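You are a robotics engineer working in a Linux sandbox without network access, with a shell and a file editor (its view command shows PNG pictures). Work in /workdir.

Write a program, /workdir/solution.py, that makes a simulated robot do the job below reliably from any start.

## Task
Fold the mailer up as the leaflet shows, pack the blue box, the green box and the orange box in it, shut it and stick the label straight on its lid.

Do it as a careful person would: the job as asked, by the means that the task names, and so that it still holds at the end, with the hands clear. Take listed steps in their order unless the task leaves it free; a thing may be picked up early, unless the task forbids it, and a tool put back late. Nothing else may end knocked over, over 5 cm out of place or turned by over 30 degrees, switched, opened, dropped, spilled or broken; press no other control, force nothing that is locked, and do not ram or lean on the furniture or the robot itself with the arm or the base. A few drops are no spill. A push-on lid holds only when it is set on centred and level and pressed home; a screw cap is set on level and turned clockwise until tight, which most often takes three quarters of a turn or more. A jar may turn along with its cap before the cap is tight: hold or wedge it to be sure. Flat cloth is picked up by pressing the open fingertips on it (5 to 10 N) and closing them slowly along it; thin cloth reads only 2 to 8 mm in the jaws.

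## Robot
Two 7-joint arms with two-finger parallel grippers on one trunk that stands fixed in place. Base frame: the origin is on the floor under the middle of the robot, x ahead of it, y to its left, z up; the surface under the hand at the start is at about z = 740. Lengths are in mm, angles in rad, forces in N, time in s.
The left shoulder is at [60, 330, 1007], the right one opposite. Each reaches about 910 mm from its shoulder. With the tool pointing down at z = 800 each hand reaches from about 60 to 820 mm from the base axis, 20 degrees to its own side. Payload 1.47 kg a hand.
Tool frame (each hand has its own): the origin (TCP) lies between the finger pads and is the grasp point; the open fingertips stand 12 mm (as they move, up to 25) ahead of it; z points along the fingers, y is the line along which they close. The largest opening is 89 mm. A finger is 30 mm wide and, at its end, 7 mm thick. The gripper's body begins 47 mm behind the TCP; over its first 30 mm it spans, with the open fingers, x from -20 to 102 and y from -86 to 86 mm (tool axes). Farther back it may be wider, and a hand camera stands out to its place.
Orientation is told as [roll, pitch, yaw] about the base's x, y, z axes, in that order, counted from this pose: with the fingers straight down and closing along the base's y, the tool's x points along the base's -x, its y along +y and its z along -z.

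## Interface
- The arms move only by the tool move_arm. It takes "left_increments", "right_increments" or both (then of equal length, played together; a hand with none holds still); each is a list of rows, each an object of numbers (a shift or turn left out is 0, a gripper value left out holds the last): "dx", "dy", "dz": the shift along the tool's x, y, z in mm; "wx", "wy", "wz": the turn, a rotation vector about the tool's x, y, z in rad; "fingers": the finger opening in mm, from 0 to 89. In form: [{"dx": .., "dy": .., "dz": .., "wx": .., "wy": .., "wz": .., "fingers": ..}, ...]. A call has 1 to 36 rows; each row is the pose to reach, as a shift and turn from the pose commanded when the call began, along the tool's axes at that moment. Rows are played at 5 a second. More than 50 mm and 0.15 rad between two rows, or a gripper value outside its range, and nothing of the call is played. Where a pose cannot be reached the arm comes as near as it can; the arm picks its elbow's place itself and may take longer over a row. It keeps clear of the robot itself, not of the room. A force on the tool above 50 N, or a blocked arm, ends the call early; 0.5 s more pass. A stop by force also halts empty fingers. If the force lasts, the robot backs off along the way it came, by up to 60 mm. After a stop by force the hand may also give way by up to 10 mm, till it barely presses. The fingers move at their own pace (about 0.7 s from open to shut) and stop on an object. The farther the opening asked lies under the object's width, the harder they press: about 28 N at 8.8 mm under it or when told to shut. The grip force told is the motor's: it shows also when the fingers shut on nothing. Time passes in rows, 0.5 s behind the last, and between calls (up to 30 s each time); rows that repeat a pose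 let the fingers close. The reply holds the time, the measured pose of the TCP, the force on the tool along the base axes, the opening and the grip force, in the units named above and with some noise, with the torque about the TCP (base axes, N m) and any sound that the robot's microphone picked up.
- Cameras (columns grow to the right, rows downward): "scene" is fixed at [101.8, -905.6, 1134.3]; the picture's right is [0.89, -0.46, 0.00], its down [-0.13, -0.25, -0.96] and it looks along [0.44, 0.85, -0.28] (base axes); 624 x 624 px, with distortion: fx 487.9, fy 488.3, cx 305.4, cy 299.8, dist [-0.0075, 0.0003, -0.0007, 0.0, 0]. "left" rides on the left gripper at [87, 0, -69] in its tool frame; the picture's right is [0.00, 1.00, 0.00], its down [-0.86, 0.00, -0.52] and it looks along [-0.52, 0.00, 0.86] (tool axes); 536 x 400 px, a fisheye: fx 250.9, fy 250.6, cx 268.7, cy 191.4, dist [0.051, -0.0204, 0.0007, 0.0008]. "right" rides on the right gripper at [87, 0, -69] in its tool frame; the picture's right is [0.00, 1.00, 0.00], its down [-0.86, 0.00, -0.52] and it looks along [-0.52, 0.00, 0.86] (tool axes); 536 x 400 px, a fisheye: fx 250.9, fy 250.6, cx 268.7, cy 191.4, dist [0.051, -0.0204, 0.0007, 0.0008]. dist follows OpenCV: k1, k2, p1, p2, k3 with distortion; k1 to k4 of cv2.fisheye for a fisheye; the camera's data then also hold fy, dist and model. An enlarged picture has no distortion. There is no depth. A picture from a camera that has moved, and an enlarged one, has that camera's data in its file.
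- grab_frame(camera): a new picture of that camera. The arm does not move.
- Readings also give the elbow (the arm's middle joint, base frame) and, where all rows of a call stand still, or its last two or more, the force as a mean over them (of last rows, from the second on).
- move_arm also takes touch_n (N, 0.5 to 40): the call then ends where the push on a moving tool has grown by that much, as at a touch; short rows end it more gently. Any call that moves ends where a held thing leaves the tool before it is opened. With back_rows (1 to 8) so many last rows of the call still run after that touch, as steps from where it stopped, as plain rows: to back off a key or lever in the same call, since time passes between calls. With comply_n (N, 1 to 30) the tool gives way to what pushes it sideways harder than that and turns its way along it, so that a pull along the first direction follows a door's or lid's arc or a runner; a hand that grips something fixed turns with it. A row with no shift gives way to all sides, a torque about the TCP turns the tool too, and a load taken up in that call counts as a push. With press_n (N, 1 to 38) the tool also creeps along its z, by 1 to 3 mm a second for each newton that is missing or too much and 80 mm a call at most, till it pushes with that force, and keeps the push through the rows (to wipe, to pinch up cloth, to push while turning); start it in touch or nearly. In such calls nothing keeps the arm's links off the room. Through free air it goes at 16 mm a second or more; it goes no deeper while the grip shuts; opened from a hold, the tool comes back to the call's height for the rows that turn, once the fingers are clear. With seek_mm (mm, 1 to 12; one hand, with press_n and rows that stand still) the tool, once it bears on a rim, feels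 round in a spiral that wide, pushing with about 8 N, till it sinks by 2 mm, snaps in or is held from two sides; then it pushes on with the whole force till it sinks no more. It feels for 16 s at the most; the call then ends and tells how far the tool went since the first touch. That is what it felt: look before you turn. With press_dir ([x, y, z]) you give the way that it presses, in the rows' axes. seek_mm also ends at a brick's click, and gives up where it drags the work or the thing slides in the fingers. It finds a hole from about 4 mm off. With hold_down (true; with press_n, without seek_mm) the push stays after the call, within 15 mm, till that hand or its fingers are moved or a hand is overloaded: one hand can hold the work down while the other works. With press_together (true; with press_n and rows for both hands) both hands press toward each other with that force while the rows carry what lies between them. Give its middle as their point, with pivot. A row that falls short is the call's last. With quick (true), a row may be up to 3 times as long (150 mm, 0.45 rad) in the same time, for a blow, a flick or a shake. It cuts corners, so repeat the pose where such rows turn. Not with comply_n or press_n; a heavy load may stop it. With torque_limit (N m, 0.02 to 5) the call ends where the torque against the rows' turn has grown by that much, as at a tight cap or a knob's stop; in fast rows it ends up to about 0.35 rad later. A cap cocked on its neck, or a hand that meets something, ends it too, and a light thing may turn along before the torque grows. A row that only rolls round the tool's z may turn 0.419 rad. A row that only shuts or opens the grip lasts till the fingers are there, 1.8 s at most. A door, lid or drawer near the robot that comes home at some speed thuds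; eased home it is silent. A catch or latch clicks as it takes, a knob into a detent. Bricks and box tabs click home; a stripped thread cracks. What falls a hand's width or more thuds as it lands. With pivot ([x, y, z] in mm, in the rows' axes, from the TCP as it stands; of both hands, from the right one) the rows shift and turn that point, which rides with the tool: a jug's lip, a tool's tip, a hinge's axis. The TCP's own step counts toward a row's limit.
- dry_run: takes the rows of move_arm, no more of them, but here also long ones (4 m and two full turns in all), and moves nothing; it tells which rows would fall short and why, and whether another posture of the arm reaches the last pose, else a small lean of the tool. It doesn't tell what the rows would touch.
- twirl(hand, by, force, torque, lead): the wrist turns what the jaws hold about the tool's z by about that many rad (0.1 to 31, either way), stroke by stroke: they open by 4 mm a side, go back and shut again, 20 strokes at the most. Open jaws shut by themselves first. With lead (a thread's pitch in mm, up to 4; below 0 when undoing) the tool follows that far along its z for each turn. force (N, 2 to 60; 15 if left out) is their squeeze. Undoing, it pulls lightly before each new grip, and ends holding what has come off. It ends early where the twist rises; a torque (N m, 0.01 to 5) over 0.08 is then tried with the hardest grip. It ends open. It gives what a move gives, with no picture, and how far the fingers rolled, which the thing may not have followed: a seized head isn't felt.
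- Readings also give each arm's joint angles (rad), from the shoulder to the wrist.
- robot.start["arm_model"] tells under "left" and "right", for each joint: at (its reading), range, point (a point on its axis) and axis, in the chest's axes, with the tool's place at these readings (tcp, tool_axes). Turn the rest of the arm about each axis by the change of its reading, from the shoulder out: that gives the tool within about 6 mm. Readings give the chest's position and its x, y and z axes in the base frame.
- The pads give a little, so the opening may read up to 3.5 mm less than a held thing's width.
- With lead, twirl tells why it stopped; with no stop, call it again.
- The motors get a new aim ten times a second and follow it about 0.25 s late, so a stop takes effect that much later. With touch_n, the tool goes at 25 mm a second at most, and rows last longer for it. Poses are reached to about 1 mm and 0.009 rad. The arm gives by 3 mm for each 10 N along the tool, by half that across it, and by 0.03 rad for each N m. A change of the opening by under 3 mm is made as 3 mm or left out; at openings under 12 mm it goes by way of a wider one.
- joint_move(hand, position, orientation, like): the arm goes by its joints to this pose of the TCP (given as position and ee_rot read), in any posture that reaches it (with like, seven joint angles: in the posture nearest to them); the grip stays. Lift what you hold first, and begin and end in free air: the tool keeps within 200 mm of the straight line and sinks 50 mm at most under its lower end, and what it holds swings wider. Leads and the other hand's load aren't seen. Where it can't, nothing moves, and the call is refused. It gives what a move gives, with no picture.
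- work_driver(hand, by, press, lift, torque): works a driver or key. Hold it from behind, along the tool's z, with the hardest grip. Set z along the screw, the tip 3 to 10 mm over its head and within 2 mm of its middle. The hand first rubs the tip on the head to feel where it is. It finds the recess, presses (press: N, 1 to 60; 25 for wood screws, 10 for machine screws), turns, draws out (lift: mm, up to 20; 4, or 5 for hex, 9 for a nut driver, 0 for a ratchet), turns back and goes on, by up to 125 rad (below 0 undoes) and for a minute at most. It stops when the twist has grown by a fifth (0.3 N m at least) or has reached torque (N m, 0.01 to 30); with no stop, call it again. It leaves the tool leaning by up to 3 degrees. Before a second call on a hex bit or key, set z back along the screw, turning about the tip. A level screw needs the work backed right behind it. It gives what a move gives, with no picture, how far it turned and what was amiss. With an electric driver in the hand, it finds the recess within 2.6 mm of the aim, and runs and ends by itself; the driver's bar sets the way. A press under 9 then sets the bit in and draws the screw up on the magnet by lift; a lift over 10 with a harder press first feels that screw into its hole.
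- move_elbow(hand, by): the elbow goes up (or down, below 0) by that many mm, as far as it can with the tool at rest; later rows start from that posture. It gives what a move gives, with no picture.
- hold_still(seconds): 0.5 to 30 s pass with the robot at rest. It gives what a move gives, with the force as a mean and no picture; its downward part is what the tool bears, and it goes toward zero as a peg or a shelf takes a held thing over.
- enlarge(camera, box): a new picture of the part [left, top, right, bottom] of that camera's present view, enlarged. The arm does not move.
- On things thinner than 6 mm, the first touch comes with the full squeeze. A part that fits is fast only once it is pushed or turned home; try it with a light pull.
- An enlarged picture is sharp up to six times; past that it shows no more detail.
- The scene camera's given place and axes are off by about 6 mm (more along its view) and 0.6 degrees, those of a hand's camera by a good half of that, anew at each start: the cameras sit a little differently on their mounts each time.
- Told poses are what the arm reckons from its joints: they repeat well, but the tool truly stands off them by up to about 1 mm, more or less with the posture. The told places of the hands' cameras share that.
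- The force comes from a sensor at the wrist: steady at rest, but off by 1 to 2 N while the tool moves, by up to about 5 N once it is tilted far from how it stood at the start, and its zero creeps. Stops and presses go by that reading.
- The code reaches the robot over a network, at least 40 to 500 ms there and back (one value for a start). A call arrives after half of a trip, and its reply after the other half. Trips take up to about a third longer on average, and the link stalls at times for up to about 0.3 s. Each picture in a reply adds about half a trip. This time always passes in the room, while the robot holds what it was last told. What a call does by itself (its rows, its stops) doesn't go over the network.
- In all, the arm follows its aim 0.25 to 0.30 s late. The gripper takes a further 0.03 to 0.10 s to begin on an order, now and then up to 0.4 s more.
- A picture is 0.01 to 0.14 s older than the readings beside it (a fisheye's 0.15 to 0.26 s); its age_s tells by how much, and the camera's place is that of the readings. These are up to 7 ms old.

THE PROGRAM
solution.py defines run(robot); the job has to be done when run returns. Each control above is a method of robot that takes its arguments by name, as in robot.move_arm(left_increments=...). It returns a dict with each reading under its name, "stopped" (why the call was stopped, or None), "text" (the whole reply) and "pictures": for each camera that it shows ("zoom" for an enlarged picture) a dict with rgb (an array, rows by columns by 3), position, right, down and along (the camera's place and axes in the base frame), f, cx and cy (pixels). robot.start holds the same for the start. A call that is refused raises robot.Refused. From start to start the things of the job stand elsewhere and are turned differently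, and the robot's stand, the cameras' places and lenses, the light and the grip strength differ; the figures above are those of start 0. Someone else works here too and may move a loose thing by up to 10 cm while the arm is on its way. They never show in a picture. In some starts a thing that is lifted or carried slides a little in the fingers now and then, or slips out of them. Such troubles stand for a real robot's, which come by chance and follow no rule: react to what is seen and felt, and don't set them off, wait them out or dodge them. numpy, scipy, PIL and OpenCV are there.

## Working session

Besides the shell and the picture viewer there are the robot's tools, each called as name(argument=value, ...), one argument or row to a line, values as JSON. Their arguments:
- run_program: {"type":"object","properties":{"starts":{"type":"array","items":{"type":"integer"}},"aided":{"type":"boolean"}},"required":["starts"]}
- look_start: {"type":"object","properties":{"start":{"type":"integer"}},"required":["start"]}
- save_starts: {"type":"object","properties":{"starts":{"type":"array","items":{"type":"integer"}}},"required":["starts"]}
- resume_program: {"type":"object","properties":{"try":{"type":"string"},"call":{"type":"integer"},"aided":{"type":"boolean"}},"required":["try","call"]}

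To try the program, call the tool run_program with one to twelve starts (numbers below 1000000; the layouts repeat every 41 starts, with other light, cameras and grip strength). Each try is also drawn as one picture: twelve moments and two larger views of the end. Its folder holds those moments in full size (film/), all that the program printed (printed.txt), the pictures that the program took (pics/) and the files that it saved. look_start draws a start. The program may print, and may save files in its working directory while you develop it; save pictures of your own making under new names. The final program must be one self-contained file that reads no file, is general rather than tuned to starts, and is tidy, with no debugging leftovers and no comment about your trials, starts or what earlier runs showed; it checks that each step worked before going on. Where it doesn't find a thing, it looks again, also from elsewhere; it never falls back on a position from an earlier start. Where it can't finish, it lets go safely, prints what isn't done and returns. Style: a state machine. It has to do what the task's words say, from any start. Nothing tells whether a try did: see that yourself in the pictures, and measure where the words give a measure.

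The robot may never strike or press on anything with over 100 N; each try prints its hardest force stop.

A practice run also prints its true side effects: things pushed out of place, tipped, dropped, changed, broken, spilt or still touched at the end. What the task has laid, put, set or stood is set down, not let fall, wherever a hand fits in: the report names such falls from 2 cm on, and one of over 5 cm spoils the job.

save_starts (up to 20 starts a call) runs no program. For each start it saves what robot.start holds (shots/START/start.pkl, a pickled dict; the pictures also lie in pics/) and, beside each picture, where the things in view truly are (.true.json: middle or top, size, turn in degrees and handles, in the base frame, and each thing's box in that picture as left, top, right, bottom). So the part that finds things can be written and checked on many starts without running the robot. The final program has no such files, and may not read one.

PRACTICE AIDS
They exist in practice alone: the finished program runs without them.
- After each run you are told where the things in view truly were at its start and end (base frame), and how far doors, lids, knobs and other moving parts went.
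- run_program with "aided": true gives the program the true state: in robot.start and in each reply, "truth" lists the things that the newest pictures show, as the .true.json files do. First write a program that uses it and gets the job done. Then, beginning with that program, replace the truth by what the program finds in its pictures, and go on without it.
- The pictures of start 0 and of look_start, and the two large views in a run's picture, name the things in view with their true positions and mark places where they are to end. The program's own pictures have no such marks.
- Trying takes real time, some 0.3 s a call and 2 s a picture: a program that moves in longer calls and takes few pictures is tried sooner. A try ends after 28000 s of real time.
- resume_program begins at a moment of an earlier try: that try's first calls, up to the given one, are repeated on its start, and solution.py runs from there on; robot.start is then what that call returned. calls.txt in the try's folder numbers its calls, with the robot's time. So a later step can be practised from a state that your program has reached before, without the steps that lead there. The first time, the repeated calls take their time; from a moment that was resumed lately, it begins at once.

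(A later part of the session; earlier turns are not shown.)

View /workdir/dev/m.png

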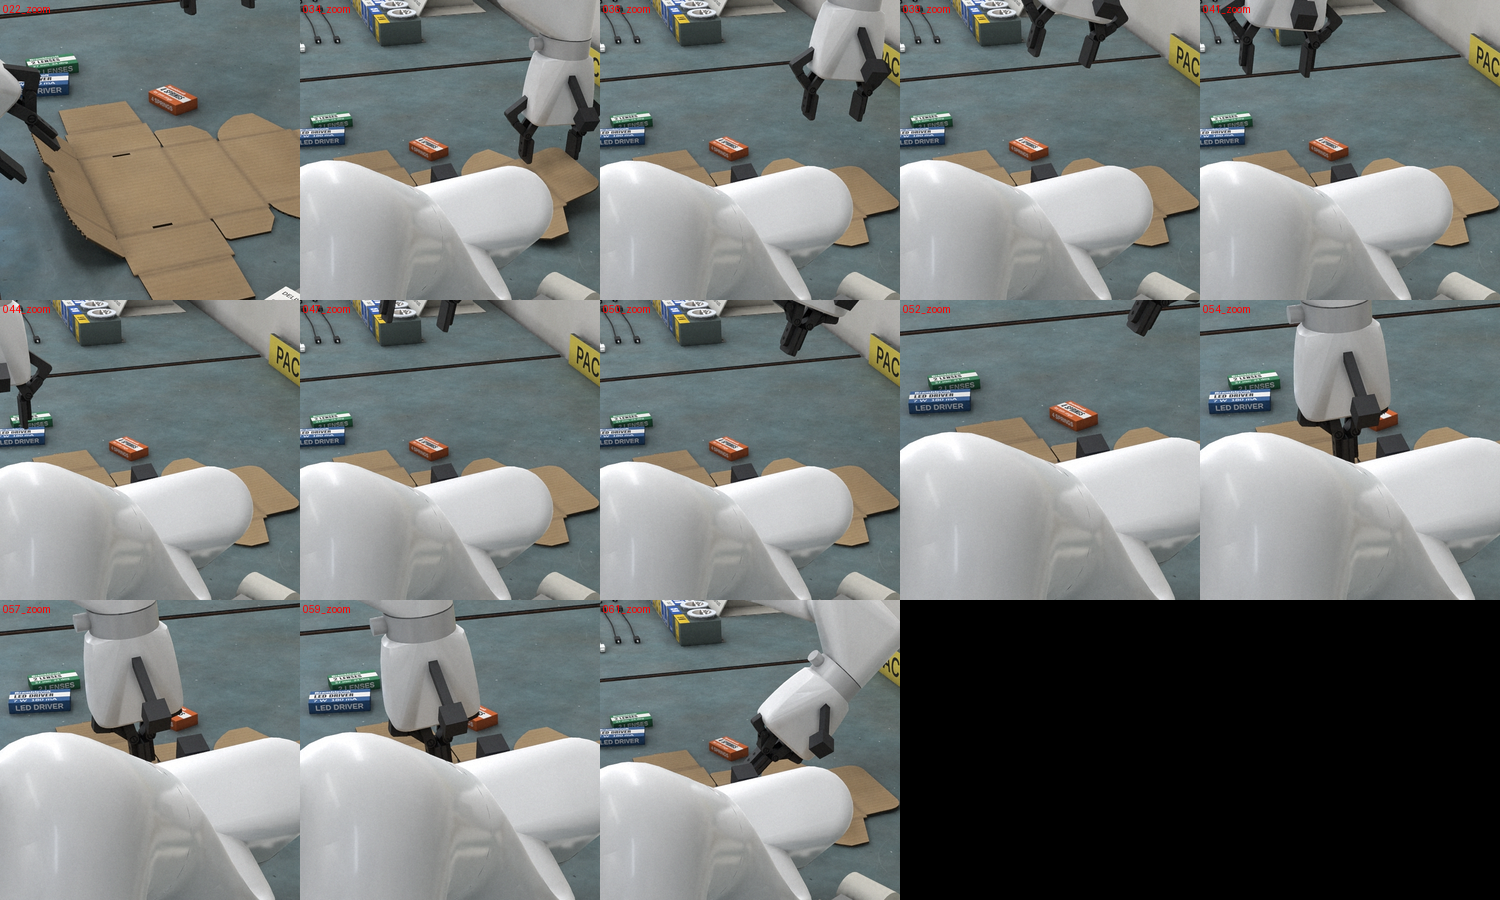

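```bash
cd /workdir; cat dev/lib1.py; cat dev/s1.py; cat dev/e5.py
```

```text
import numpy as np, cv2, builtins
from scipy.spatial.transform import Rotation as Rot
_log=open('log.txt','w')
def print(*a): builtins.print(*a,file=_log,flush=True)
R0=np.diag([-1.,1,-1])
def rv(v): return Rot.from_rotvec(v).as_matrix()
def Rz(a): return rv([0,0,np.radians(a)])
def Rx(a): return rv([np.radians(a),0,0])
def Ry(a): return rv([0,np.radians(a),0])
def A(*v): return np.array(v,float)
def sin(a): return np.sin(np.radians(a))
def cos(a): return np.cos(np.radians(a))
def tip(g): return -30+np.sqrt(55**2-(g/2-9.03)**2)
def r1(v): return np.round(v,1).tolist()
def project(c,P):
    d=np.asarray(P,float)-c['position']; x=d@c['right']; y=d@c['down']; z=d@c['along']
    return np.stack([c['f']*x/z+c['cx'],c['f']*y/z+c['cy']],-1)
def aim(cam,lx=0,ly=0): return Rx(-ly)@Ry(lx)@Rz(cam)@R0
def P(point,R,g=0,toward=None,off=None):
    """pose in the mailer frame: fingertip middle (or the tip of the pad on side `toward`) at point"""
    loc=A(0,0,tip(g))
    if toward is not None: loc[1]=np.sign(R[:,1]@A(*toward))*g/2
    if off is not None: loc=loc+off
    return (A(*point)-R@loc,R,g)
S=np.diag([-1.,1,1])
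def mir(q,s=-1): return q if s>0 else (S@q[0],S@q[1]@np.diag([1.,-1,1]),q[2])
class B:
    def __init__(s,robot,n=0):
        s.r=robot; s.last=robot.start; s.cmd={}; s.truth={}; s.n=n; s.k={}; s.Rm=np.eye(3); s.c=np.zeros(3); s.scene=None
        if 'left_position' not in s.last: s.last=robot.hold_still(seconds=0.5); s.n+=1
        for h in ('left','right'): s.cmd[h]=(s.pos(h),s.rot(h),s.last[h+'_finger_gap']); s.k[h]=2
        s.tr(robot.start); s.scene=(robot.start.get('pictures') or {}).get('scene')
    def tr(s,r):
        s.seen=[]
        for t in r.get('truth') or []: s.truth[t['name']]=t; s.seen.append(t['name'])
    def frame(s,c=None,yaw=None):
        if c is None: m=s.truth['mailer']; c=m['centre']; yaw=m['yaw']
        s.c=A(c[0],c[1],740); s.Rm=Rz(yaw); s.yaw=yaw
    def pos(s,h): return np.array(s.last[h+'_position'])
    def rot(s,h): return Rot.from_euler('xyz',s.last[h+'_ee_rot']).as_matrix()@R0
    def F(s,h): return s.Rm.T@np.array(s.last[h+'_contact_force'])
    def loc(s,p): return s.Rm.T@(p-s.c)
    def at(s,h): q=s.cmd[h]; return (s.loc(q[0]),s.Rm.T@q[1],q[2])
    def tippos(s,h,toward=None):
        R=s.Rm.T@s.rot(h); g=s.last[h+'_finger_gap']; return s.loc(s.pos(h))-P((0,0,0),R,g,toward)[0]
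    def dense(s,paths,step,turn):
        n=max(len(v) for v in paths.values()); out={h:[] for h in paths}; cur={h:s.cmd[h] for h in paths}
        for i in range(n):
            nx={}
            for h,v in paths.items():
                q=v[min(i,len(v)-1)]; nx[h]=(s.c+s.Rm@q[0],s.Rm@q[1],q[2])
            w={h:Rot.from_matrix(nx[h][1]@cur[h][1].T).as_rotvec() for h in paths}
            m=max(max(1,int(np.ceil(np.linalg.norm(nx[h][0]-cur[h][0])/step-1e-6)),int(np.ceil(np.linalg.norm(w[h])/turn))) for h in paths)
            for h in paths:
                a,b=cur[h],nx[h]
                out[h]+=[(a[0]+(b[0]-a[0])*j/m,rv(w[h]*j/m)@a[1],b[2]) for j in range(1,m+1)]
            cur=nx
        return out
    def play(s,paths,step=40,turn=0.13,**o):
        paths=s.dense(paths,step,turn); n=len(next(iter(paths.values())))
        if 'press_dir' in o: o['press_dir']=[float(x) for x in s.cmd[next(iter(paths))][1].T@s.Rm@A(*o['press_dir'])]
        for k in range(0,n,36):
            kw={}
            for h,v in paths.items():
                p0,Rc,_=s.cmd[h]; rows=[]
                for p,R,g in v[k:k+36]:
                    d=Rc.T@(p-p0); w=Rot.from_matrix(Rc.T@R).as_rotvec()
                    row=dict(zip(('dx','dy','dz','wx','wy','wz'),map(float,(*d,*w))))
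                    row['fingers']=float(np.clip(g,0,89)); rows.append(row)
                kw[h+'_increments']=rows
            s.last=s.r.move_arm(**kw,**o); s.n+=1
            for h,v in paths.items():
                s.cmd[h]=v[k:k+36][-1]
                e=s.pos(h)-s.cmd[h][0]; w=Rot.from_matrix(s.rot(h)@s.cmd[h][1].T).as_rotvec()
                if s.last['stopped'] or 'press_n' in o or s.note():
                    if s.note() and 'as was asked' not in str(s.last['stopped']): print('NOTE #%d'%s.n,h,r1(e),r1(np.degrees(w)),s.last[h+'_joint angles'],s.note())
                    s.cmd[h]=(s.pos(h),s.rot(h),s.cmd[h][2]); s.k[h]=0
                elif np.linalg.norm(s.F(h))<1.0:
                    s.k[h]+=1; a=1/min(s.k[h],12)
                    if np.linalg.norm(e)>4 or np.linalg.norm(w)>0.05: print('OFF #%d'%s.n,h,r1(e),r1(np.degrees(w)),s.last[h+'_joint angles']); a=1; s.k[h]=1
                    s.cmd[h]=(s.cmd[h][0]+a*e,rv(a*w)@s.cmd[h][1],s.cmd[h][2])
            if s.last['stopped']: break
        return s.last
    def note(s): return [l for l in s.last['text'].split('\n') if l and not l.startswith(('left_','right_','chest','time_s','left joints','right joints','stops so far'))]
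    def go(s,h,*qs,**o): return s.play({h:list(qs)},**o)
    def by(s,h,d,g=None,**o):
        q=s.at(h); return s.go(h,(q[0]+A(*d),q[1],q[2] if g is None else g),**o)
    def grip(s,h,g): q=s.at(h); return s.go(h,*[(q[0],q[1],g)]*3)
    def hold(s,h,q,n=30):
        s.go(h,(q[0]+A(0,0,60),q[1],q[2]),(q[0]+A(0,0,6),q[1],q[2]))
        s.go(h,*[s.at(h)]*5,press_n=n,press_dir=(0,0,-1),hold_down=True); s.show(h,'hold')
    def show(s,h,tag=''):
        print(tag,h[0],'#%d'%s.n,'tip',r1(s.tippos(h)),'err',r1(s.Rm.T@(s.pos(h)-s.cmd[h][0])),'F',r1(s.F(h)),'g',s.last[h+'_finger_gap'],*[n[:50] for n in s.note()])
    def zoom(s,p=(0,0,50),half=170,tag=''):
        p=s.c+s.Rm@A(*p)
        if s.scene is None: s.scene=s.grab('scene')
        u=project(s.scene,p); hh=min(300,half*s.scene['f']/((p-s.scene['position'])@s.scene['along']))
        u=np.clip(u,hh,623-hh)
        r=s.r.enlarge(camera='scene',box=[int(u[0]-hh),int(u[1]-hh),int(u[0]+hh),int(u[1]+hh)]); s.n+=1; s.tr(r); s.angles(tag); return r['pictures']['zoom']
    def grab(s,c):
        r=s.r.grab_frame(camera=c); s.n+=1; s.tr(r); return r['pictures'][c]
    def angles(s,tag=''):
        sh=lambda n:''.join(w[0] for w in n.split()[1:]) if n!='mailer lid' else 'lid'
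        m=s.truth.get('mailer')
        print('   @',tag,'#%d'%s.n,' '.join('%s=%.0f'%(sh(n),s.truth[n]['now']) for n in sorted(s.seen) if 'now' in s.truth[n] and abs(s.truth[n]['now'])>0.7), (m['centre'],m['yaw'],m['tilt']) if 'mailer' in s.seen else '')
    def table(s,h,q):
        s.go(h,(q[0]+A(0,0,60),q[1],q[2]),(q[0]+A(0,0,5),q[1],q[2]))
        s.go(h,(q[0]-A(0,0,4),q[1],q[2]),step=1.5,touch_n=1.5); z=s.loc(s.pos(h))[2]-q[0][2]; print('table',h,round(z,2)); return z

    def swing(s,h,q):
        """to pose q, rolling the way round that joint 7 allows"""
        p0,Ra,g=s.at(h); Rb=q[1]
        D=Ra.T@Rb; tw=np.arctan2(D[1,0]-D[0,1],D[0,0]+D[1,1]); sg=1 if h=='right' else -1
        j=s.last[h+'_joint angles'][6]
        tw=min((tw-2*np.pi,tw,tw+2*np.pi),key=lambda t:abs(j+sg*t))
        w=Rot.from_matrix(Rb@rv([0,0,-tw])@Ra.T).as_rotvec(); n=max(1,int(abs(tw)/0.5)+1)
        return s.go(h,*[(p0+(q[0]-p0)*k/n,rv(w*k/n)@Ra@rv([0,0,tw*k/n]),q[2]) for k in range(1,n+1)],step=48,turn=0.145)
def up(q,d=60,g=None): return (q[0]+A(0,0,d),q[1],q[2] if g is None else g)
def back(q,d=60,g=None): return (q[0]-d*q[1][:,2],q[1],q[2] if g is None else g)
def jaw(q,g): return (q[0],q[1],g)
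def about(q,R,c): return (A(*c)+R@(q[0]-A(*c)),R@q[1],q[2])
def shift(q,d): return (q[0]+A(*d),q[1],q[2])
def fwall(th,X,d=25,lean=0,cam=0,g=0):
    q=P((X,-51.5-(71-d)*cos(th),1.5+(71-d)*sin(th)),aim(cam,lean,th-90),0); return jaw(q,g)
TIPS=np.array([(x,y,z) for sx in (1,-1) for sy in (1,-1) for x,y,z in ((12*sx,6*sy,0),(16*sx,6*sy,-4),(8.5*sx,11.5*sy,-5))],float)
def poke(point,n,R):
    """shut fingers touch, with their foremost corner, the plane through point whose normal n looks at the hand"""
    n=A(*n); return P(A(*point)-n*(TIPS@R.T@n).min(),R,0)
def tilted(az,tilt,cam):
    """hand's top leans by tilt toward the compass direction az (0 = +x, 90 = +y)"""
    return rv(A(-sin(az),cos(az),0)*np.radians(tilt))@Rz(cam)@R0
def press(b,h,q,n,pull=(0,0,0)):
    b.go(h,up(q,5)); q=b.at(h)
    b.go(h,*[q]*3,*[shift(q,A(*pull)*k/3) for k in (1,2,3,3)],press_n=n,press_dir=(0,0,-1),hold_down=True); b.show(h,'hold')
def unpress(b,h,d=60):
    q=b.at(h); b.go(h,up(q,18),step=9); b.cmd[h]=(b.pos(h),b.rot(h),q[2]); b.k[h]=0; b.by(h,(0,0,d))
def front(b):
    X=32; G=70; L=71
    def pose(th,tilt,slide,pre,z=0,g=G):
        return P((X,-51.5-(L-pre)*cos(th)+slide*sin(tilt),z+(L-pre)*sin(th)-slide*cos(tilt)),aim(0,0,-tilt),g,(0,-1,0))
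    b.swing('right',up(pose(0,3.5,0,-6),120))
    q=P((15,15,12),aim(180,-35,15),0)
    b.swing('left',up(q,120)); press(b,'left',q,26,(2,-9,0))
    z=b.table('right',pose(0,3.5,0,-6))-0.5
    b.go('right',pose(0,3.5,0,-6,z)); b.go('right',pose(0,3.5,0,10,z),step=3); b.show('right','pre')
    b.go('right',*[pose(th,3.5+th/4,0,10,z) for th in range(2,25,2)],*[pose(*a,z) for a in ((30,12,0,9),(40,16,0,7),(50,20,0,6),(60,24,0,6),(68,26,0,6),(68,26,20,6))],step=4); b.show('right','slid')
    q=fwall(68,X); n=A(0,sin(68),cos(68))
    b.go('right',*[jaw(shift(q,n*max(0,g/2-1.5)),g) for g in (60,50,40,30,20,10,0,0,0)]); b.show('right','grip')
    unpress(b,'left'); b.go('left',P((-150,150,150),aim(180,-10),70))
    b.go('right',*[fwall(t,X) for t in (*range(72,95,4),*range(90,49,-5))]); b.show('right','50')
    b.grip('right',40); b.go('right',back(b.at('right'),50)); b.zoom((0,0,40),170)
def backwall(b):
    q=P((180,0,13),aim(0,45),0); b.go('right',up(q,100)); press(b,'right',q,22,(-5,4,0))
    X=-30; G=70; L=234.5
    def pose(ph,tilt,pre,z=0,g=G): return P((X,51.5+(L-pre)*cos(ph),z+(L-pre)*sin(ph)),aim(180,0,tilt),g,(0,1,0))
    z=b.table('left',pose(0,3.5,-7))-0.5
    b.go('left',pose(0,3.5,-7,z)); b.go('left',pose(0,3.5,5,z),step=3); b.show('left','pre')
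    path=lambda ph:pose(ph,np.interp(ph,(0,70,135),(3.5,18,0)),np.interp(ph,(0,20,70,95),(5,12,12,25)),z)
    for a,e,s in ((1,11,1),(12,31,2),(33,70,3),(72,101,4),(105,136,5)):
        b.go('left',*[path(p) for p in range(a,e,s)]); b.show('left',e); b.zoom((0,60,90),210)
    b.go('left',*[path(p) for p in range(130,84,-5)]); b.go('left',up(path(85),50)); b.zoom((0,60,90),210)
    def pk(th,r=55): n=A(0,sin(th),-cos(th)); return poke(A(-20,51.5+r*cos(th),1.5+r*sin(th))+1.5*n,n,aim(180,0,np.interp(th,(60,90,145),(55,40,-5))))
    b.go('left',shift(jaw(up(path(85),50),0),(0,100,0)),shift(pk(55),(0,60,60)),pk(55)); b.show('left'); b.zoom((0,60,90),210)
    b.go('left',*[pk(t) for t in range(60,136,5)]); b.show('left',135); b.zoom((0,0,60),170)
    for t in (140,145,150): b.go('left',pk(t),pk(t)); b.show('left',t); b.zoom((0,0,60),170)
    b.go('left',*[pk(t) for t in range(145,64,-8)]); b.zoom((0,60,90),210)
def run(robot):
    b=B(robot); b.frame(); front(b); backwall(b)
```

```bash
cd /workdir; cat dev/geo.py; cat dev/cam.py; cat dev/truth.py; cat dev/mont.py; cat dev/last.sh; ls dev runs
```

```text
import numpy as np, cv2, re
src=open('/workdir/dev/lib1.py').read()
exec(re.sub(r"_log=.*\ndef print.*\n","",src))
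EAR=[(90,54.3),(133.5,54.3),(137.5,58.3),(137.5,103.5),(112.5,118),(90,119.3)]
WING=[(82,125),(91,126),(100,129),(113,136),(126,148),(143,167),(143,193),(82,214)]
def rect(x0,x1,y0,y1): return [(x0,y0),(x1,y0),(x1,y1),(x0,y1)]
def fl(p,sx=1,sy=1): return [(sx*x,sy*y) for x,y in p]
T={'base':(None,None,None,rect(-93.2,93.2,-51.5,51.5)),
 'fw':('base',(0,-51.5),(-1,0),rect(-90,90,-122,-51.5)),'bw':('base',(0,51.5),(1,0),rect(-90,90,51.5,122.4)),
 'lid':('bw',(0,122.4),(1,0),rect(-82,82,122.4,222.1)),'tf':('lid',(0,222.1),(1,0),[(-78,222.1),(78,222.1),(78,270),(73,281),(62,286),(-62,286),(-73,281),(-78,270)])}
for n,s in (('r',1),('l',-1)):
    T[n+'fe']=('fw',(90*s,0),(0,-s),fl(EAR,s,-1)); T[n+'be']=('bw',(90*s,0),(0,-s),fl(EAR,s)); T[n+'lw']=('lid',(82*s,0),(0,-s),fl(WING,s))
    T[n+'ow']=('base',(93.2*s,0),(0,-s),fl(rect(93.2,164.3,-52.8,52.8),s)); T[n+'wt']=(n+'ow',(164.3*s,0),(0,-s),fl(rect(164.3,171,-48.7,48.7),s))
    T[n+'iw']=(n+'wt',(171*s,0),(0,-s),fl([(171,-48.7),(239.5,-45.8),(242.5,-9),(242.5,9),(239.5,45.8),(171,48.7)],s))
def panels(ang):
    F={}
    for n,(par,pt,ax,poly) in T.items():
        if par is None: F[n]=(np.eye(3),np.zeros(3)); continue
        R,t=F[par]; Q=rv(A(*ax,0)*np.radians(ang.get(n,0))); c=A(*pt,1.5)
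        F[n]=(R@Q,t+R@(c-Q@c))
    return F
def on(ang,n,x,y,z=1.5): R,t=panels(ang)[n]; return R@A(x,y,z)+t
def _box(x,y,z,s=4):
    g=[np.linspace(a,b,max(2,int(abs(b-a)/s)+2)) for a,b in (x,y,z)]
    P=np.stack(np.meshgrid(*g,indexing='ij'),-1); m=np.ones(P.shape[:3],bool); m[1:-1,1:-1,1:-1]=False
    return P[m]
def _bar(a,b,w,r,s=4):
    a,b=A(*a),A(*b); L=np.linalg.norm(b-a); u=(b-a)/L; B=_box((-w,w),(-r,r),(-r*.5,L+r*.5),s)
    return np.stack([B[:,0],a[0]+B[:,2]*u[0]+B[:,1]*u[1],a[1]+B[:,2]*u[1]-B[:,1]*u[0]],-1)
_c={}
def hand_local(g):
    g=round(g)
    if g in _c: return _c[g]
    t=tip(g); H={}; h=g/2
    d=np.arcsin((h-9)/55)-np.radians(40.2); el=A(35,-91)+A(49*np.cos(d)+18*np.sin(d),-49*np.sin(d)+18*np.cos(d))
    f=np.vstack([_box((-12,12),(h,h+6),(t-4,t),3),_box((-16,16),(h,h+6),(t-45,t-4),3),_box((-8.5,8.5),(h+6,h+11.5),(t-45,t-5),3)])
    k=np.vstack([_bar((h+11,t-46),(h+26,t-61),11,6),_bar((h+26,t-61),el,7,5),_bar(el,(35,-91),7,5),_bar((h+11,t-46),(20,-76),10,4)])
    m=A(1,-1,1); H['f+']=f; H['f-']=f*m; H['kn']=np.vstack([k,k*m])
    b=_box((-1,1),(-1,1),(0,1),0.1); w=np.minimum(1,b[:,2]*2.2)
    H['body']=np.stack([b[:,0]*(20+14*w),b[:,1]*(48-8*b[:,2]**2),-47-93*b[:,2]],-1)
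    a=np.linspace(0,2*np.pi,24)[:,None]; z=np.linspace(-140,-290,16)[None]
    H['wrist']=np.stack([42*np.cos(a)+0*z,42*np.sin(a)+0*z,z+0*a],-1).reshape(-1,3)
    H['box']=_box((-55,-32),(-17,17),(-115,-70),6)
    cb=_bar((32,-128),(92,-88),7,7,6)[:,[1,0,2]]
    H['cam']=np.vstack([_box((77,110),(-15,15),(-100,-60),6),cb])
    _c[g]=H; return H
def hand(q): return {k:q[0]+v@q[1].T for k,v in hand_local(q[2]).items()}
def pdist(P,poly):
    V=np.array(poly,float); E=np.roll(V,-1,0)-V; D=P[:,None]-V
    t=np.clip((D*E).sum(-1)/(E*E).sum(-1),0,1); d=np.linalg.norm(D-t[...,None]*E,axis=-1).min(1)
    cr=E[:,0]*D[...,1]-E[:,1]*D[...,0]; ins=(cr>=0).all(1)|(cr<=0).all(1)
    return np.where(ins,0,d)
def check(q,ang,other=None,lim=8,skip=()):
    H=hand(q); out=[]
    for n,(R,t) in panels(ang).items():
        for k,Pn in H.items():
            if n in skip or (n,k[0]) in skip: continue
            L=(Pn-t)@R; m=abs(L[:,2]-1.5)<lim+2
            if not m.any(): continue
            L=L[m]; d=np.hypot(pdist(L[:,:2],T[n][3]),np.maximum(abs(L[:,2]-1.5)-1.5,0)).min()
            if d<lim: out.append('%s/%s %.0f'%(k,n,d))
    for k,Pn in H.items():
        if Pn[:,2].min()<lim: out.append('%s/table %.0f'%(k,Pn[:,2].min()))
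    if other is not None:
        from scipy.spatial import cKDTree
        O=hand(other)
        best=min((cKDTree(v).query(w)[0].min(),k,j) for k,v in O.items() for j,w in H.items())
        if best[0]<30: out.append('%s/OTHER-%s %.0f'%(best[2],best[1],best[0]))
    return out
def draw(items,view=(30,35),s=1.1,size=380,cols=4,centre=(30,0,70),out='/workdir/dev/o.png'):
    ims=[]
    for qs,ang in items:
        for v in (view if isinstance(view,list) else [view]):
            az,el=v; d=A(sin(az)*cos(el),-cos(az)*cos(el),sin(el)); ex=A(cos(az),sin(az),0); ey=np.cross(d,ex)
            pr=lambda P:np.stack([size/2+s*(P-centre)@ex,size/2-s*(P-centre)@ey],-1)
            im=np.full((size,size,3),255,np.uint8); pts=[];col=[]
            for n,(R,t) in panels(ang).items():
                V=np.array(T[n][3],float); g=np.stack(np.meshgrid(*[np.arange(V[:,i].min(),V[:,i].max()+.1,1) for i in (0,1)]),-1).reshape(-1,2); g=g[pdist(g,V)==0]
                Pn=np.c_[g,np.full(len(g),1.5)]@R.T+t; pts.append(Pn); col.append(np.tile(A(90,150,200)*(.6+.4*abs(R[:,2]@A(.3,-.5,.8))),(len(g),1)))
                for a,b in zip(V,np.roll(V,-1,0)):
                    e=np.c_[np.linspace(a,b,150),np.full(150,1.5)]@R.T+t+d; pts.append(e); col.append(np.zeros((150,3)))
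            for i,q in enumerate(qs):
                for k,Pn in hand(q).items(): pts.append(Pn); col.append(np.tile({'f':(0,0,200),'k':(0,130,0),'c':(200,0,0)}.get(k[0],(150,150,150)),(len(Pn),1)))
            Pn=np.vstack(pts); C=np.vstack(col); o=np.argsort(Pn@d); u=pr(Pn[o]).astype(int); m=(u>=0).all(1)&(u<size-1).all(1); u=u[m]; C=C[o][m]
            u4=(u[:,None]+np.array([(0,0),(1,0),(0,1),(1,1)])).reshape(-1,2); im[u4[:,1],u4[:,0]]=np.repeat(C,4,0)
            ims.append(im)
    while len(ims)%cols: ims.append(ims[0]*0)
    cv2.imwrite(out,np.vstack([np.hstack(ims[i:i+cols]) for i in range(0,len(ims),cols)]))
from scipy.spatial import cKDTree
def cloud(ang,skip=()):
    out=[]
    for n,(R,t) in panels(ang).items():
        if n in skip: continue
        V=np.array(T[n][3],float); g=np.stack(np.meshgrid(*[np.arange(V[:,i].min(),V[:,i].max()+.1,3) for i in (0,1)]),-1).reshape(-1,2); g=g[pdist(g,V)==0]
        g=np.vstack([g]+[np.linspace(a,b,40) for a,b in zip(V,np.roll(V,-1,0))])
        out.append(np.c_[g,np.full(len(g),1.5)]@R.T+t)
    return np.vstack(out)
def room(q,tree,parts=('kn','body','box','cam','wrist')):
    H=hand(q); Pn=np.vstack([H[k][::3] for k in parts])
    return min(tree.query(Pn,distance_upper_bound=31.5)[0].min()-1.5,Pn[:,2].min(),30)
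import numpy as np, json, cv2
from PIL import Image
def load(path):
    c=json.load(open(path.replace('.png','.json'))); c['rgb']=np.array(Image.open(path).convert('RGB'))
    for k in ('position','right','down','along'): c[k]=np.array(c[k])
    return c
def project(c,P):
    d=np.asarray(P,float)-c['position']; x=d@c['right']; y=d@c['down']; z=d@c['along']
    m=c.get('model'); fy=c.get('fy',c['f'])
    if m=='fisheye':
        r=np.hypot(x,y)+1e-9; t=np.arctan2(r,z); k=c['dist']; t2=t*t
        td=t*(1+t2*(k[0]+t2*(k[1]+t2*(k[2]+t2*k[3]))))
        u,v=x*td/r,y*td/r
    else:
        u,v=x/z,y/z
        if m=='radial':
            k=c['dist']; r2=u*u+v*v; g=1+r2*(k[0]+r2*(k[1]+r2*k[4]))
            u,v=u*g+2*k[2]*u*v+k[3]*(r2+2*u*u), v*g+k[2]*(r2+2*v*v)+2*k[3]*u*v
    return np.stack([c['f']*u+c['cx'],fy*v+c['cy']],-1)
def ortho(c,o,ex,ey,xr,yr,s):
    xs=np.arange(xr[0],xr[1],s); ys=np.arange(yr[1],yr[0],-s)
    P=np.array(o)+xs[None,:,None]*np.array(ex)+ys[:,None,None]*np.array(ey)
    uv=project(c,P).astype(np.float32)
    return cv2.remap(c['rgb'],uv[...,0],uv[...,1],cv2.INTER_CUBIC)
import json,glob,pickle
def truth(s):
    d={}
    for f in sorted(glob.glob(f'/workdir/shots/{s}/pics/*.true.json')):
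        for t in json.load(open(f))['things']:
            t.pop('box',None)
            d[t['name']]=t
    return d
def start(s): return pickle.load(open(f'/workdir/shots/{s}/start.pkl','rb'))
import sys,glob
from PIL import Image, ImageDraw
def mont(files,out,cols=3,w=520):
    ims=[Image.open(f).convert('RGB') for f in files]
    h=max(int(i.size[1]*w/i.size[0]) for i in ims)
    M=Image.new('RGB',(w*min(cols,len(ims)),h*((len(ims)+cols-1)//cols)))
    for k,(i,f) in enumerate(zip(ims,files)):
        i=i.resize((w,int(i.size[1]*w/i.size[0])),Image.LANCZOS); ImageDraw.Draw(i).text((3,3),f.split('/')[-1][:-4],fill=(255,0,0)); M.paste(i,((k%cols)*w,(k//cols)*h))
    M.save(out)
if __name__=='__main__':
    # mont.py run pattern cols w [from:to]
    run=sorted(glob.glob('/workdir/runs/*'),key=lambda s:int(s.split('/')[-1].split('_')[0]))[-1] if sys.argv[1]=='-' else glob.glob(f'/workdir/runs/{sys.argv[1]}*')[0]
    fs=sorted(f for f in glob.glob(f'{run}/pics/*{sys.argv[2]}*.png') if '/000_' not in f)
    if len(sys.argv)>5: fs=eval(f'fs[{sys.argv[5]}]') if ':' in sys.argv[5] else [fs[int(i)] for i in sys.argv[5].split(',')]
    print(run,len(fs)); mont(fs,'/workdir/dev/m.png',int(sys.argv[3]),int(sys.argv[4]))
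#!/bin/bash
d=$(ls -d /workdir/runs/* | sort -V | tail -1); echo $d; cat $d/log.txt | cut -c1-${1:-220}
dev:
cam.py
e1.py
e2.py
e3.py
e4.py
e5.py
e6.py
geo.py
geo0.py
last.sh
lib0.py
lib1.py
m.png
m_r0.png
m_r1.png
m_s0.png
m_s1.png
mont.py
o.png
s1.py
t1.py
t2.py
truth.py

runs:
003_start0
004_start2
005_start12
006_start12
007_start12
008_start12
009_start12
010_start12
011_start12
012_start12
013_start12
014_start12
015_start12
016_start12
017_start12
018_start12
019_start12
020_start12
021_start12
022_start12
023_start12
```

```bash
cd /workdir; ls start0/pics runs/023_start12 runs/023_start12/pics runs/023_start12/film; cat runs/023_start12/log.txt | cut -c1-200
```

```text
runs/023_start12:
calls.txt
film
film.png
log.txt
pics
printed.txt
solution.py

runs/023_start12/film:
00_0s.png
01_7s.png
02_12s.png
03_31s.png
04_37s.png
05_42s.png
06_48s.png
07_54s.png
08_62s.png
09_73s.png
10_79s.png
11_84s.png

runs/023_start12/pics:
000_left.json
000_left.png
000_right.json
000_right.png
000_scene.json
000_scene.png
022_zoom.json
022_zoom.png
034_zoom.json
034_zoom.png
036_zoom.json
036_zoom.png
039_zoom.json
039_zoom.png
041_zoom.json
041_zoom.png
044_zoom.json
044_zoom.png
047_zoom.json
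047_zoom.png
050_zoom.json
050_zoom.png
052_zoom.json
052_zoom.png
054_zoom.json
054_zoom.png
057_zoom.json
057_zoom.png
059_zoom.json
059_zoom.png
061_zoom.json
061_zoom.png

start0/pics:
000_left.json
000_left.png
000_right.json
000_right.png
000_scene.json
000_scene.png
hold l #4 tip [15.3, 15.3, 11.0] err [0.0, 0.0, 0.0] F [-6.1, 2.7, 24.6] g 0.0
table right 0.12
pre r #8 tip [32.3, -85.3, 1.7] err [0.2, -7.4, -0.9] F [1.8, -10.8, 5.1] g 73.0
slid r #9 tip [32.0, -37.9, 56.8] err [0.0, -2.1, -0.6] F [-0.4, -3.4, 0.2] g 70.7
grip r #10 tip [32.6, -68.3, 43.3] err [0.6, 0.2, -0.7] F [1.0, 0.5, -0.1] g 2.9
OFF #11 left [-9.0, -2.1, -15.3] [0.3, 0.9, -0.5] [0.674, 0.429, -0.206, 2.173, 1.166, 0.81, -1.901]
50 r #14 tip [32.0, -80.8, 36.6] err [0.0, 0.0, 0.0] F [0.2, -0.2, 0.2] g 2.9
   @  #17 fw=42 ([434.0, 19.0, 741.0], -87.0, 0)
hold r #20 tip [177.1, 3.2, 11.9] err [0.0, 0.0, 0.0] F [7.2, -7.6, 21.7] g 0.0
table left 0.72
pre l #24 tip [-33.7, 249.4, 2.4] err [-3.6, 3.2, -0.1] F [-1.6, 5.8, 0.7] g 70.7
11 l #25 tip [-35.1, 243.8, 42.7] err [-4.9, 4.3, -0.5] F [-3.4, 7.5, 0.5] g 71.0
   @  #26 lid=7 riw=1 rwt=-1 tf=4 ([431.0, 20.0, 742.0], -86.0, 0)
31 l #27 tip [-30.3, 210.8, 117.0] err [0.0, 0.0, 0.0] F [0.1, 0.1, 0.1] g 69.4
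   @  #28 bw=-1 lid=2 riw=1 row=-1 ([431.0, 20.0, 743.0], -86.0, 0)
70 l #29 tip [-30.2, 97.0, 218.4] err [-0.1, -0.4, -0.1] F [-0.3, 0.2, 0.5] g 69.4
   @  #30 bw=-1 fw=42 lid=2 riw=1 row=-1 ([431.0, 20.0, 742.0], -86.0, 0)
101 l #31 tip [-30.0, -19.2, 213.0] err [-0.1, 0.1, 0.5] F [-0.4, 0.0, 0.3] g 69.4
   @  #32 fw=42 riw=1 row=-1 ([431.0, 20.0, 742.0], -86.0, 0)
136 l #33 tip [-29.7, -131.5, 149.2] err [0.2, 0.2, 0.7] F [0.1, 0.1, 0.3] g 69.4
   @  #34 fw=42 riw=1 ([431.0, 20.0, 742.0], -86.0, 0)
   @  #37 fw=42 lid=2 riw=1 ([431.0, 20.0, 742.0], -86.0, 0)
NOTE #38 left [36.1, 10.0, 191.9] [1.6, -31.0, 0.3] [0.438, 1.063, -0.236, 0.342, 0.403, 2.122, -1.086] ['left hand out of reach, approached as far as the arm can: row 5 (row 5: the arm is stretched; 
 l #38 tip [-28.0, 138.3, 224.1] err [0.0, 0.0, 0.0] F [-0.4, 0.1, 0.1] g 0.0 left hand out of reach, approached as far as the a
   @  #39 fw=42 lid=2 riw=1 ([431.0, 20.0, 742.0], -86.0, 0)
NOTE #40 left [119.4, 14.6, 139.9] [-1.6, 27.0, -0.1] [0.408, 1.089, -0.105, 0.422, 0.337, 2.108, -1.08] ['left hand out of reach, approached as far as the arm can: row 2 (row 2: the arm is stretched;
135 l #40 tip [-28.2, 125.7, 187.4] err [0.0, 0.0, 0.0] F [-0.5, -0.2, 0.4] g 0.0 left hand out of reach, approached as far as the a
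   @  #41 fw=42 lid=2 riw=1 ([431.0, 20.0, 742.0], -86.0, 0)
140 l #42 tip [-19.8, 12.8, 41.5] err [0.0, 0.0, 0.0] F [-0.3, 0.2, 0.1] g 0.0
   @  #43 fw=42 riw=1 ([431.0, 20.0, 742.0], -86.0, 0)
145 l #44 tip [-20.2, 10.0, 37.1] err [-0.1, 0.3, -0.1] F [-0.2, -0.2, 0.2] g 0.0
   @  #45 fw=42 riw=1 ([431.0, 20.0, 742.0], -86.0, 0)
150 l #46 tip [-20.3, 6.4, 33.2] err [-0.2, 0.1, -0.0] F [0.0, 0.0, 0.0] g 0.0
   @  #47 fw=42 riw=1 ([431.0, 20.0, 742.0], -86.0, 0)
NOTE #48 left [-11.9, -0.6, 8.0] [-0.1, -5.9, -0.3] [0.417, 1.218, -0.079, 0.661, 0.41, 2.011, -1.136] ['left hand out of reach, approached as far as the arm can: row 10 (row 10: the arm is stretched;
   @  #49 lid=2 riw=1 ([431.0, 20.0, 742.0], -86.0, 0)
```

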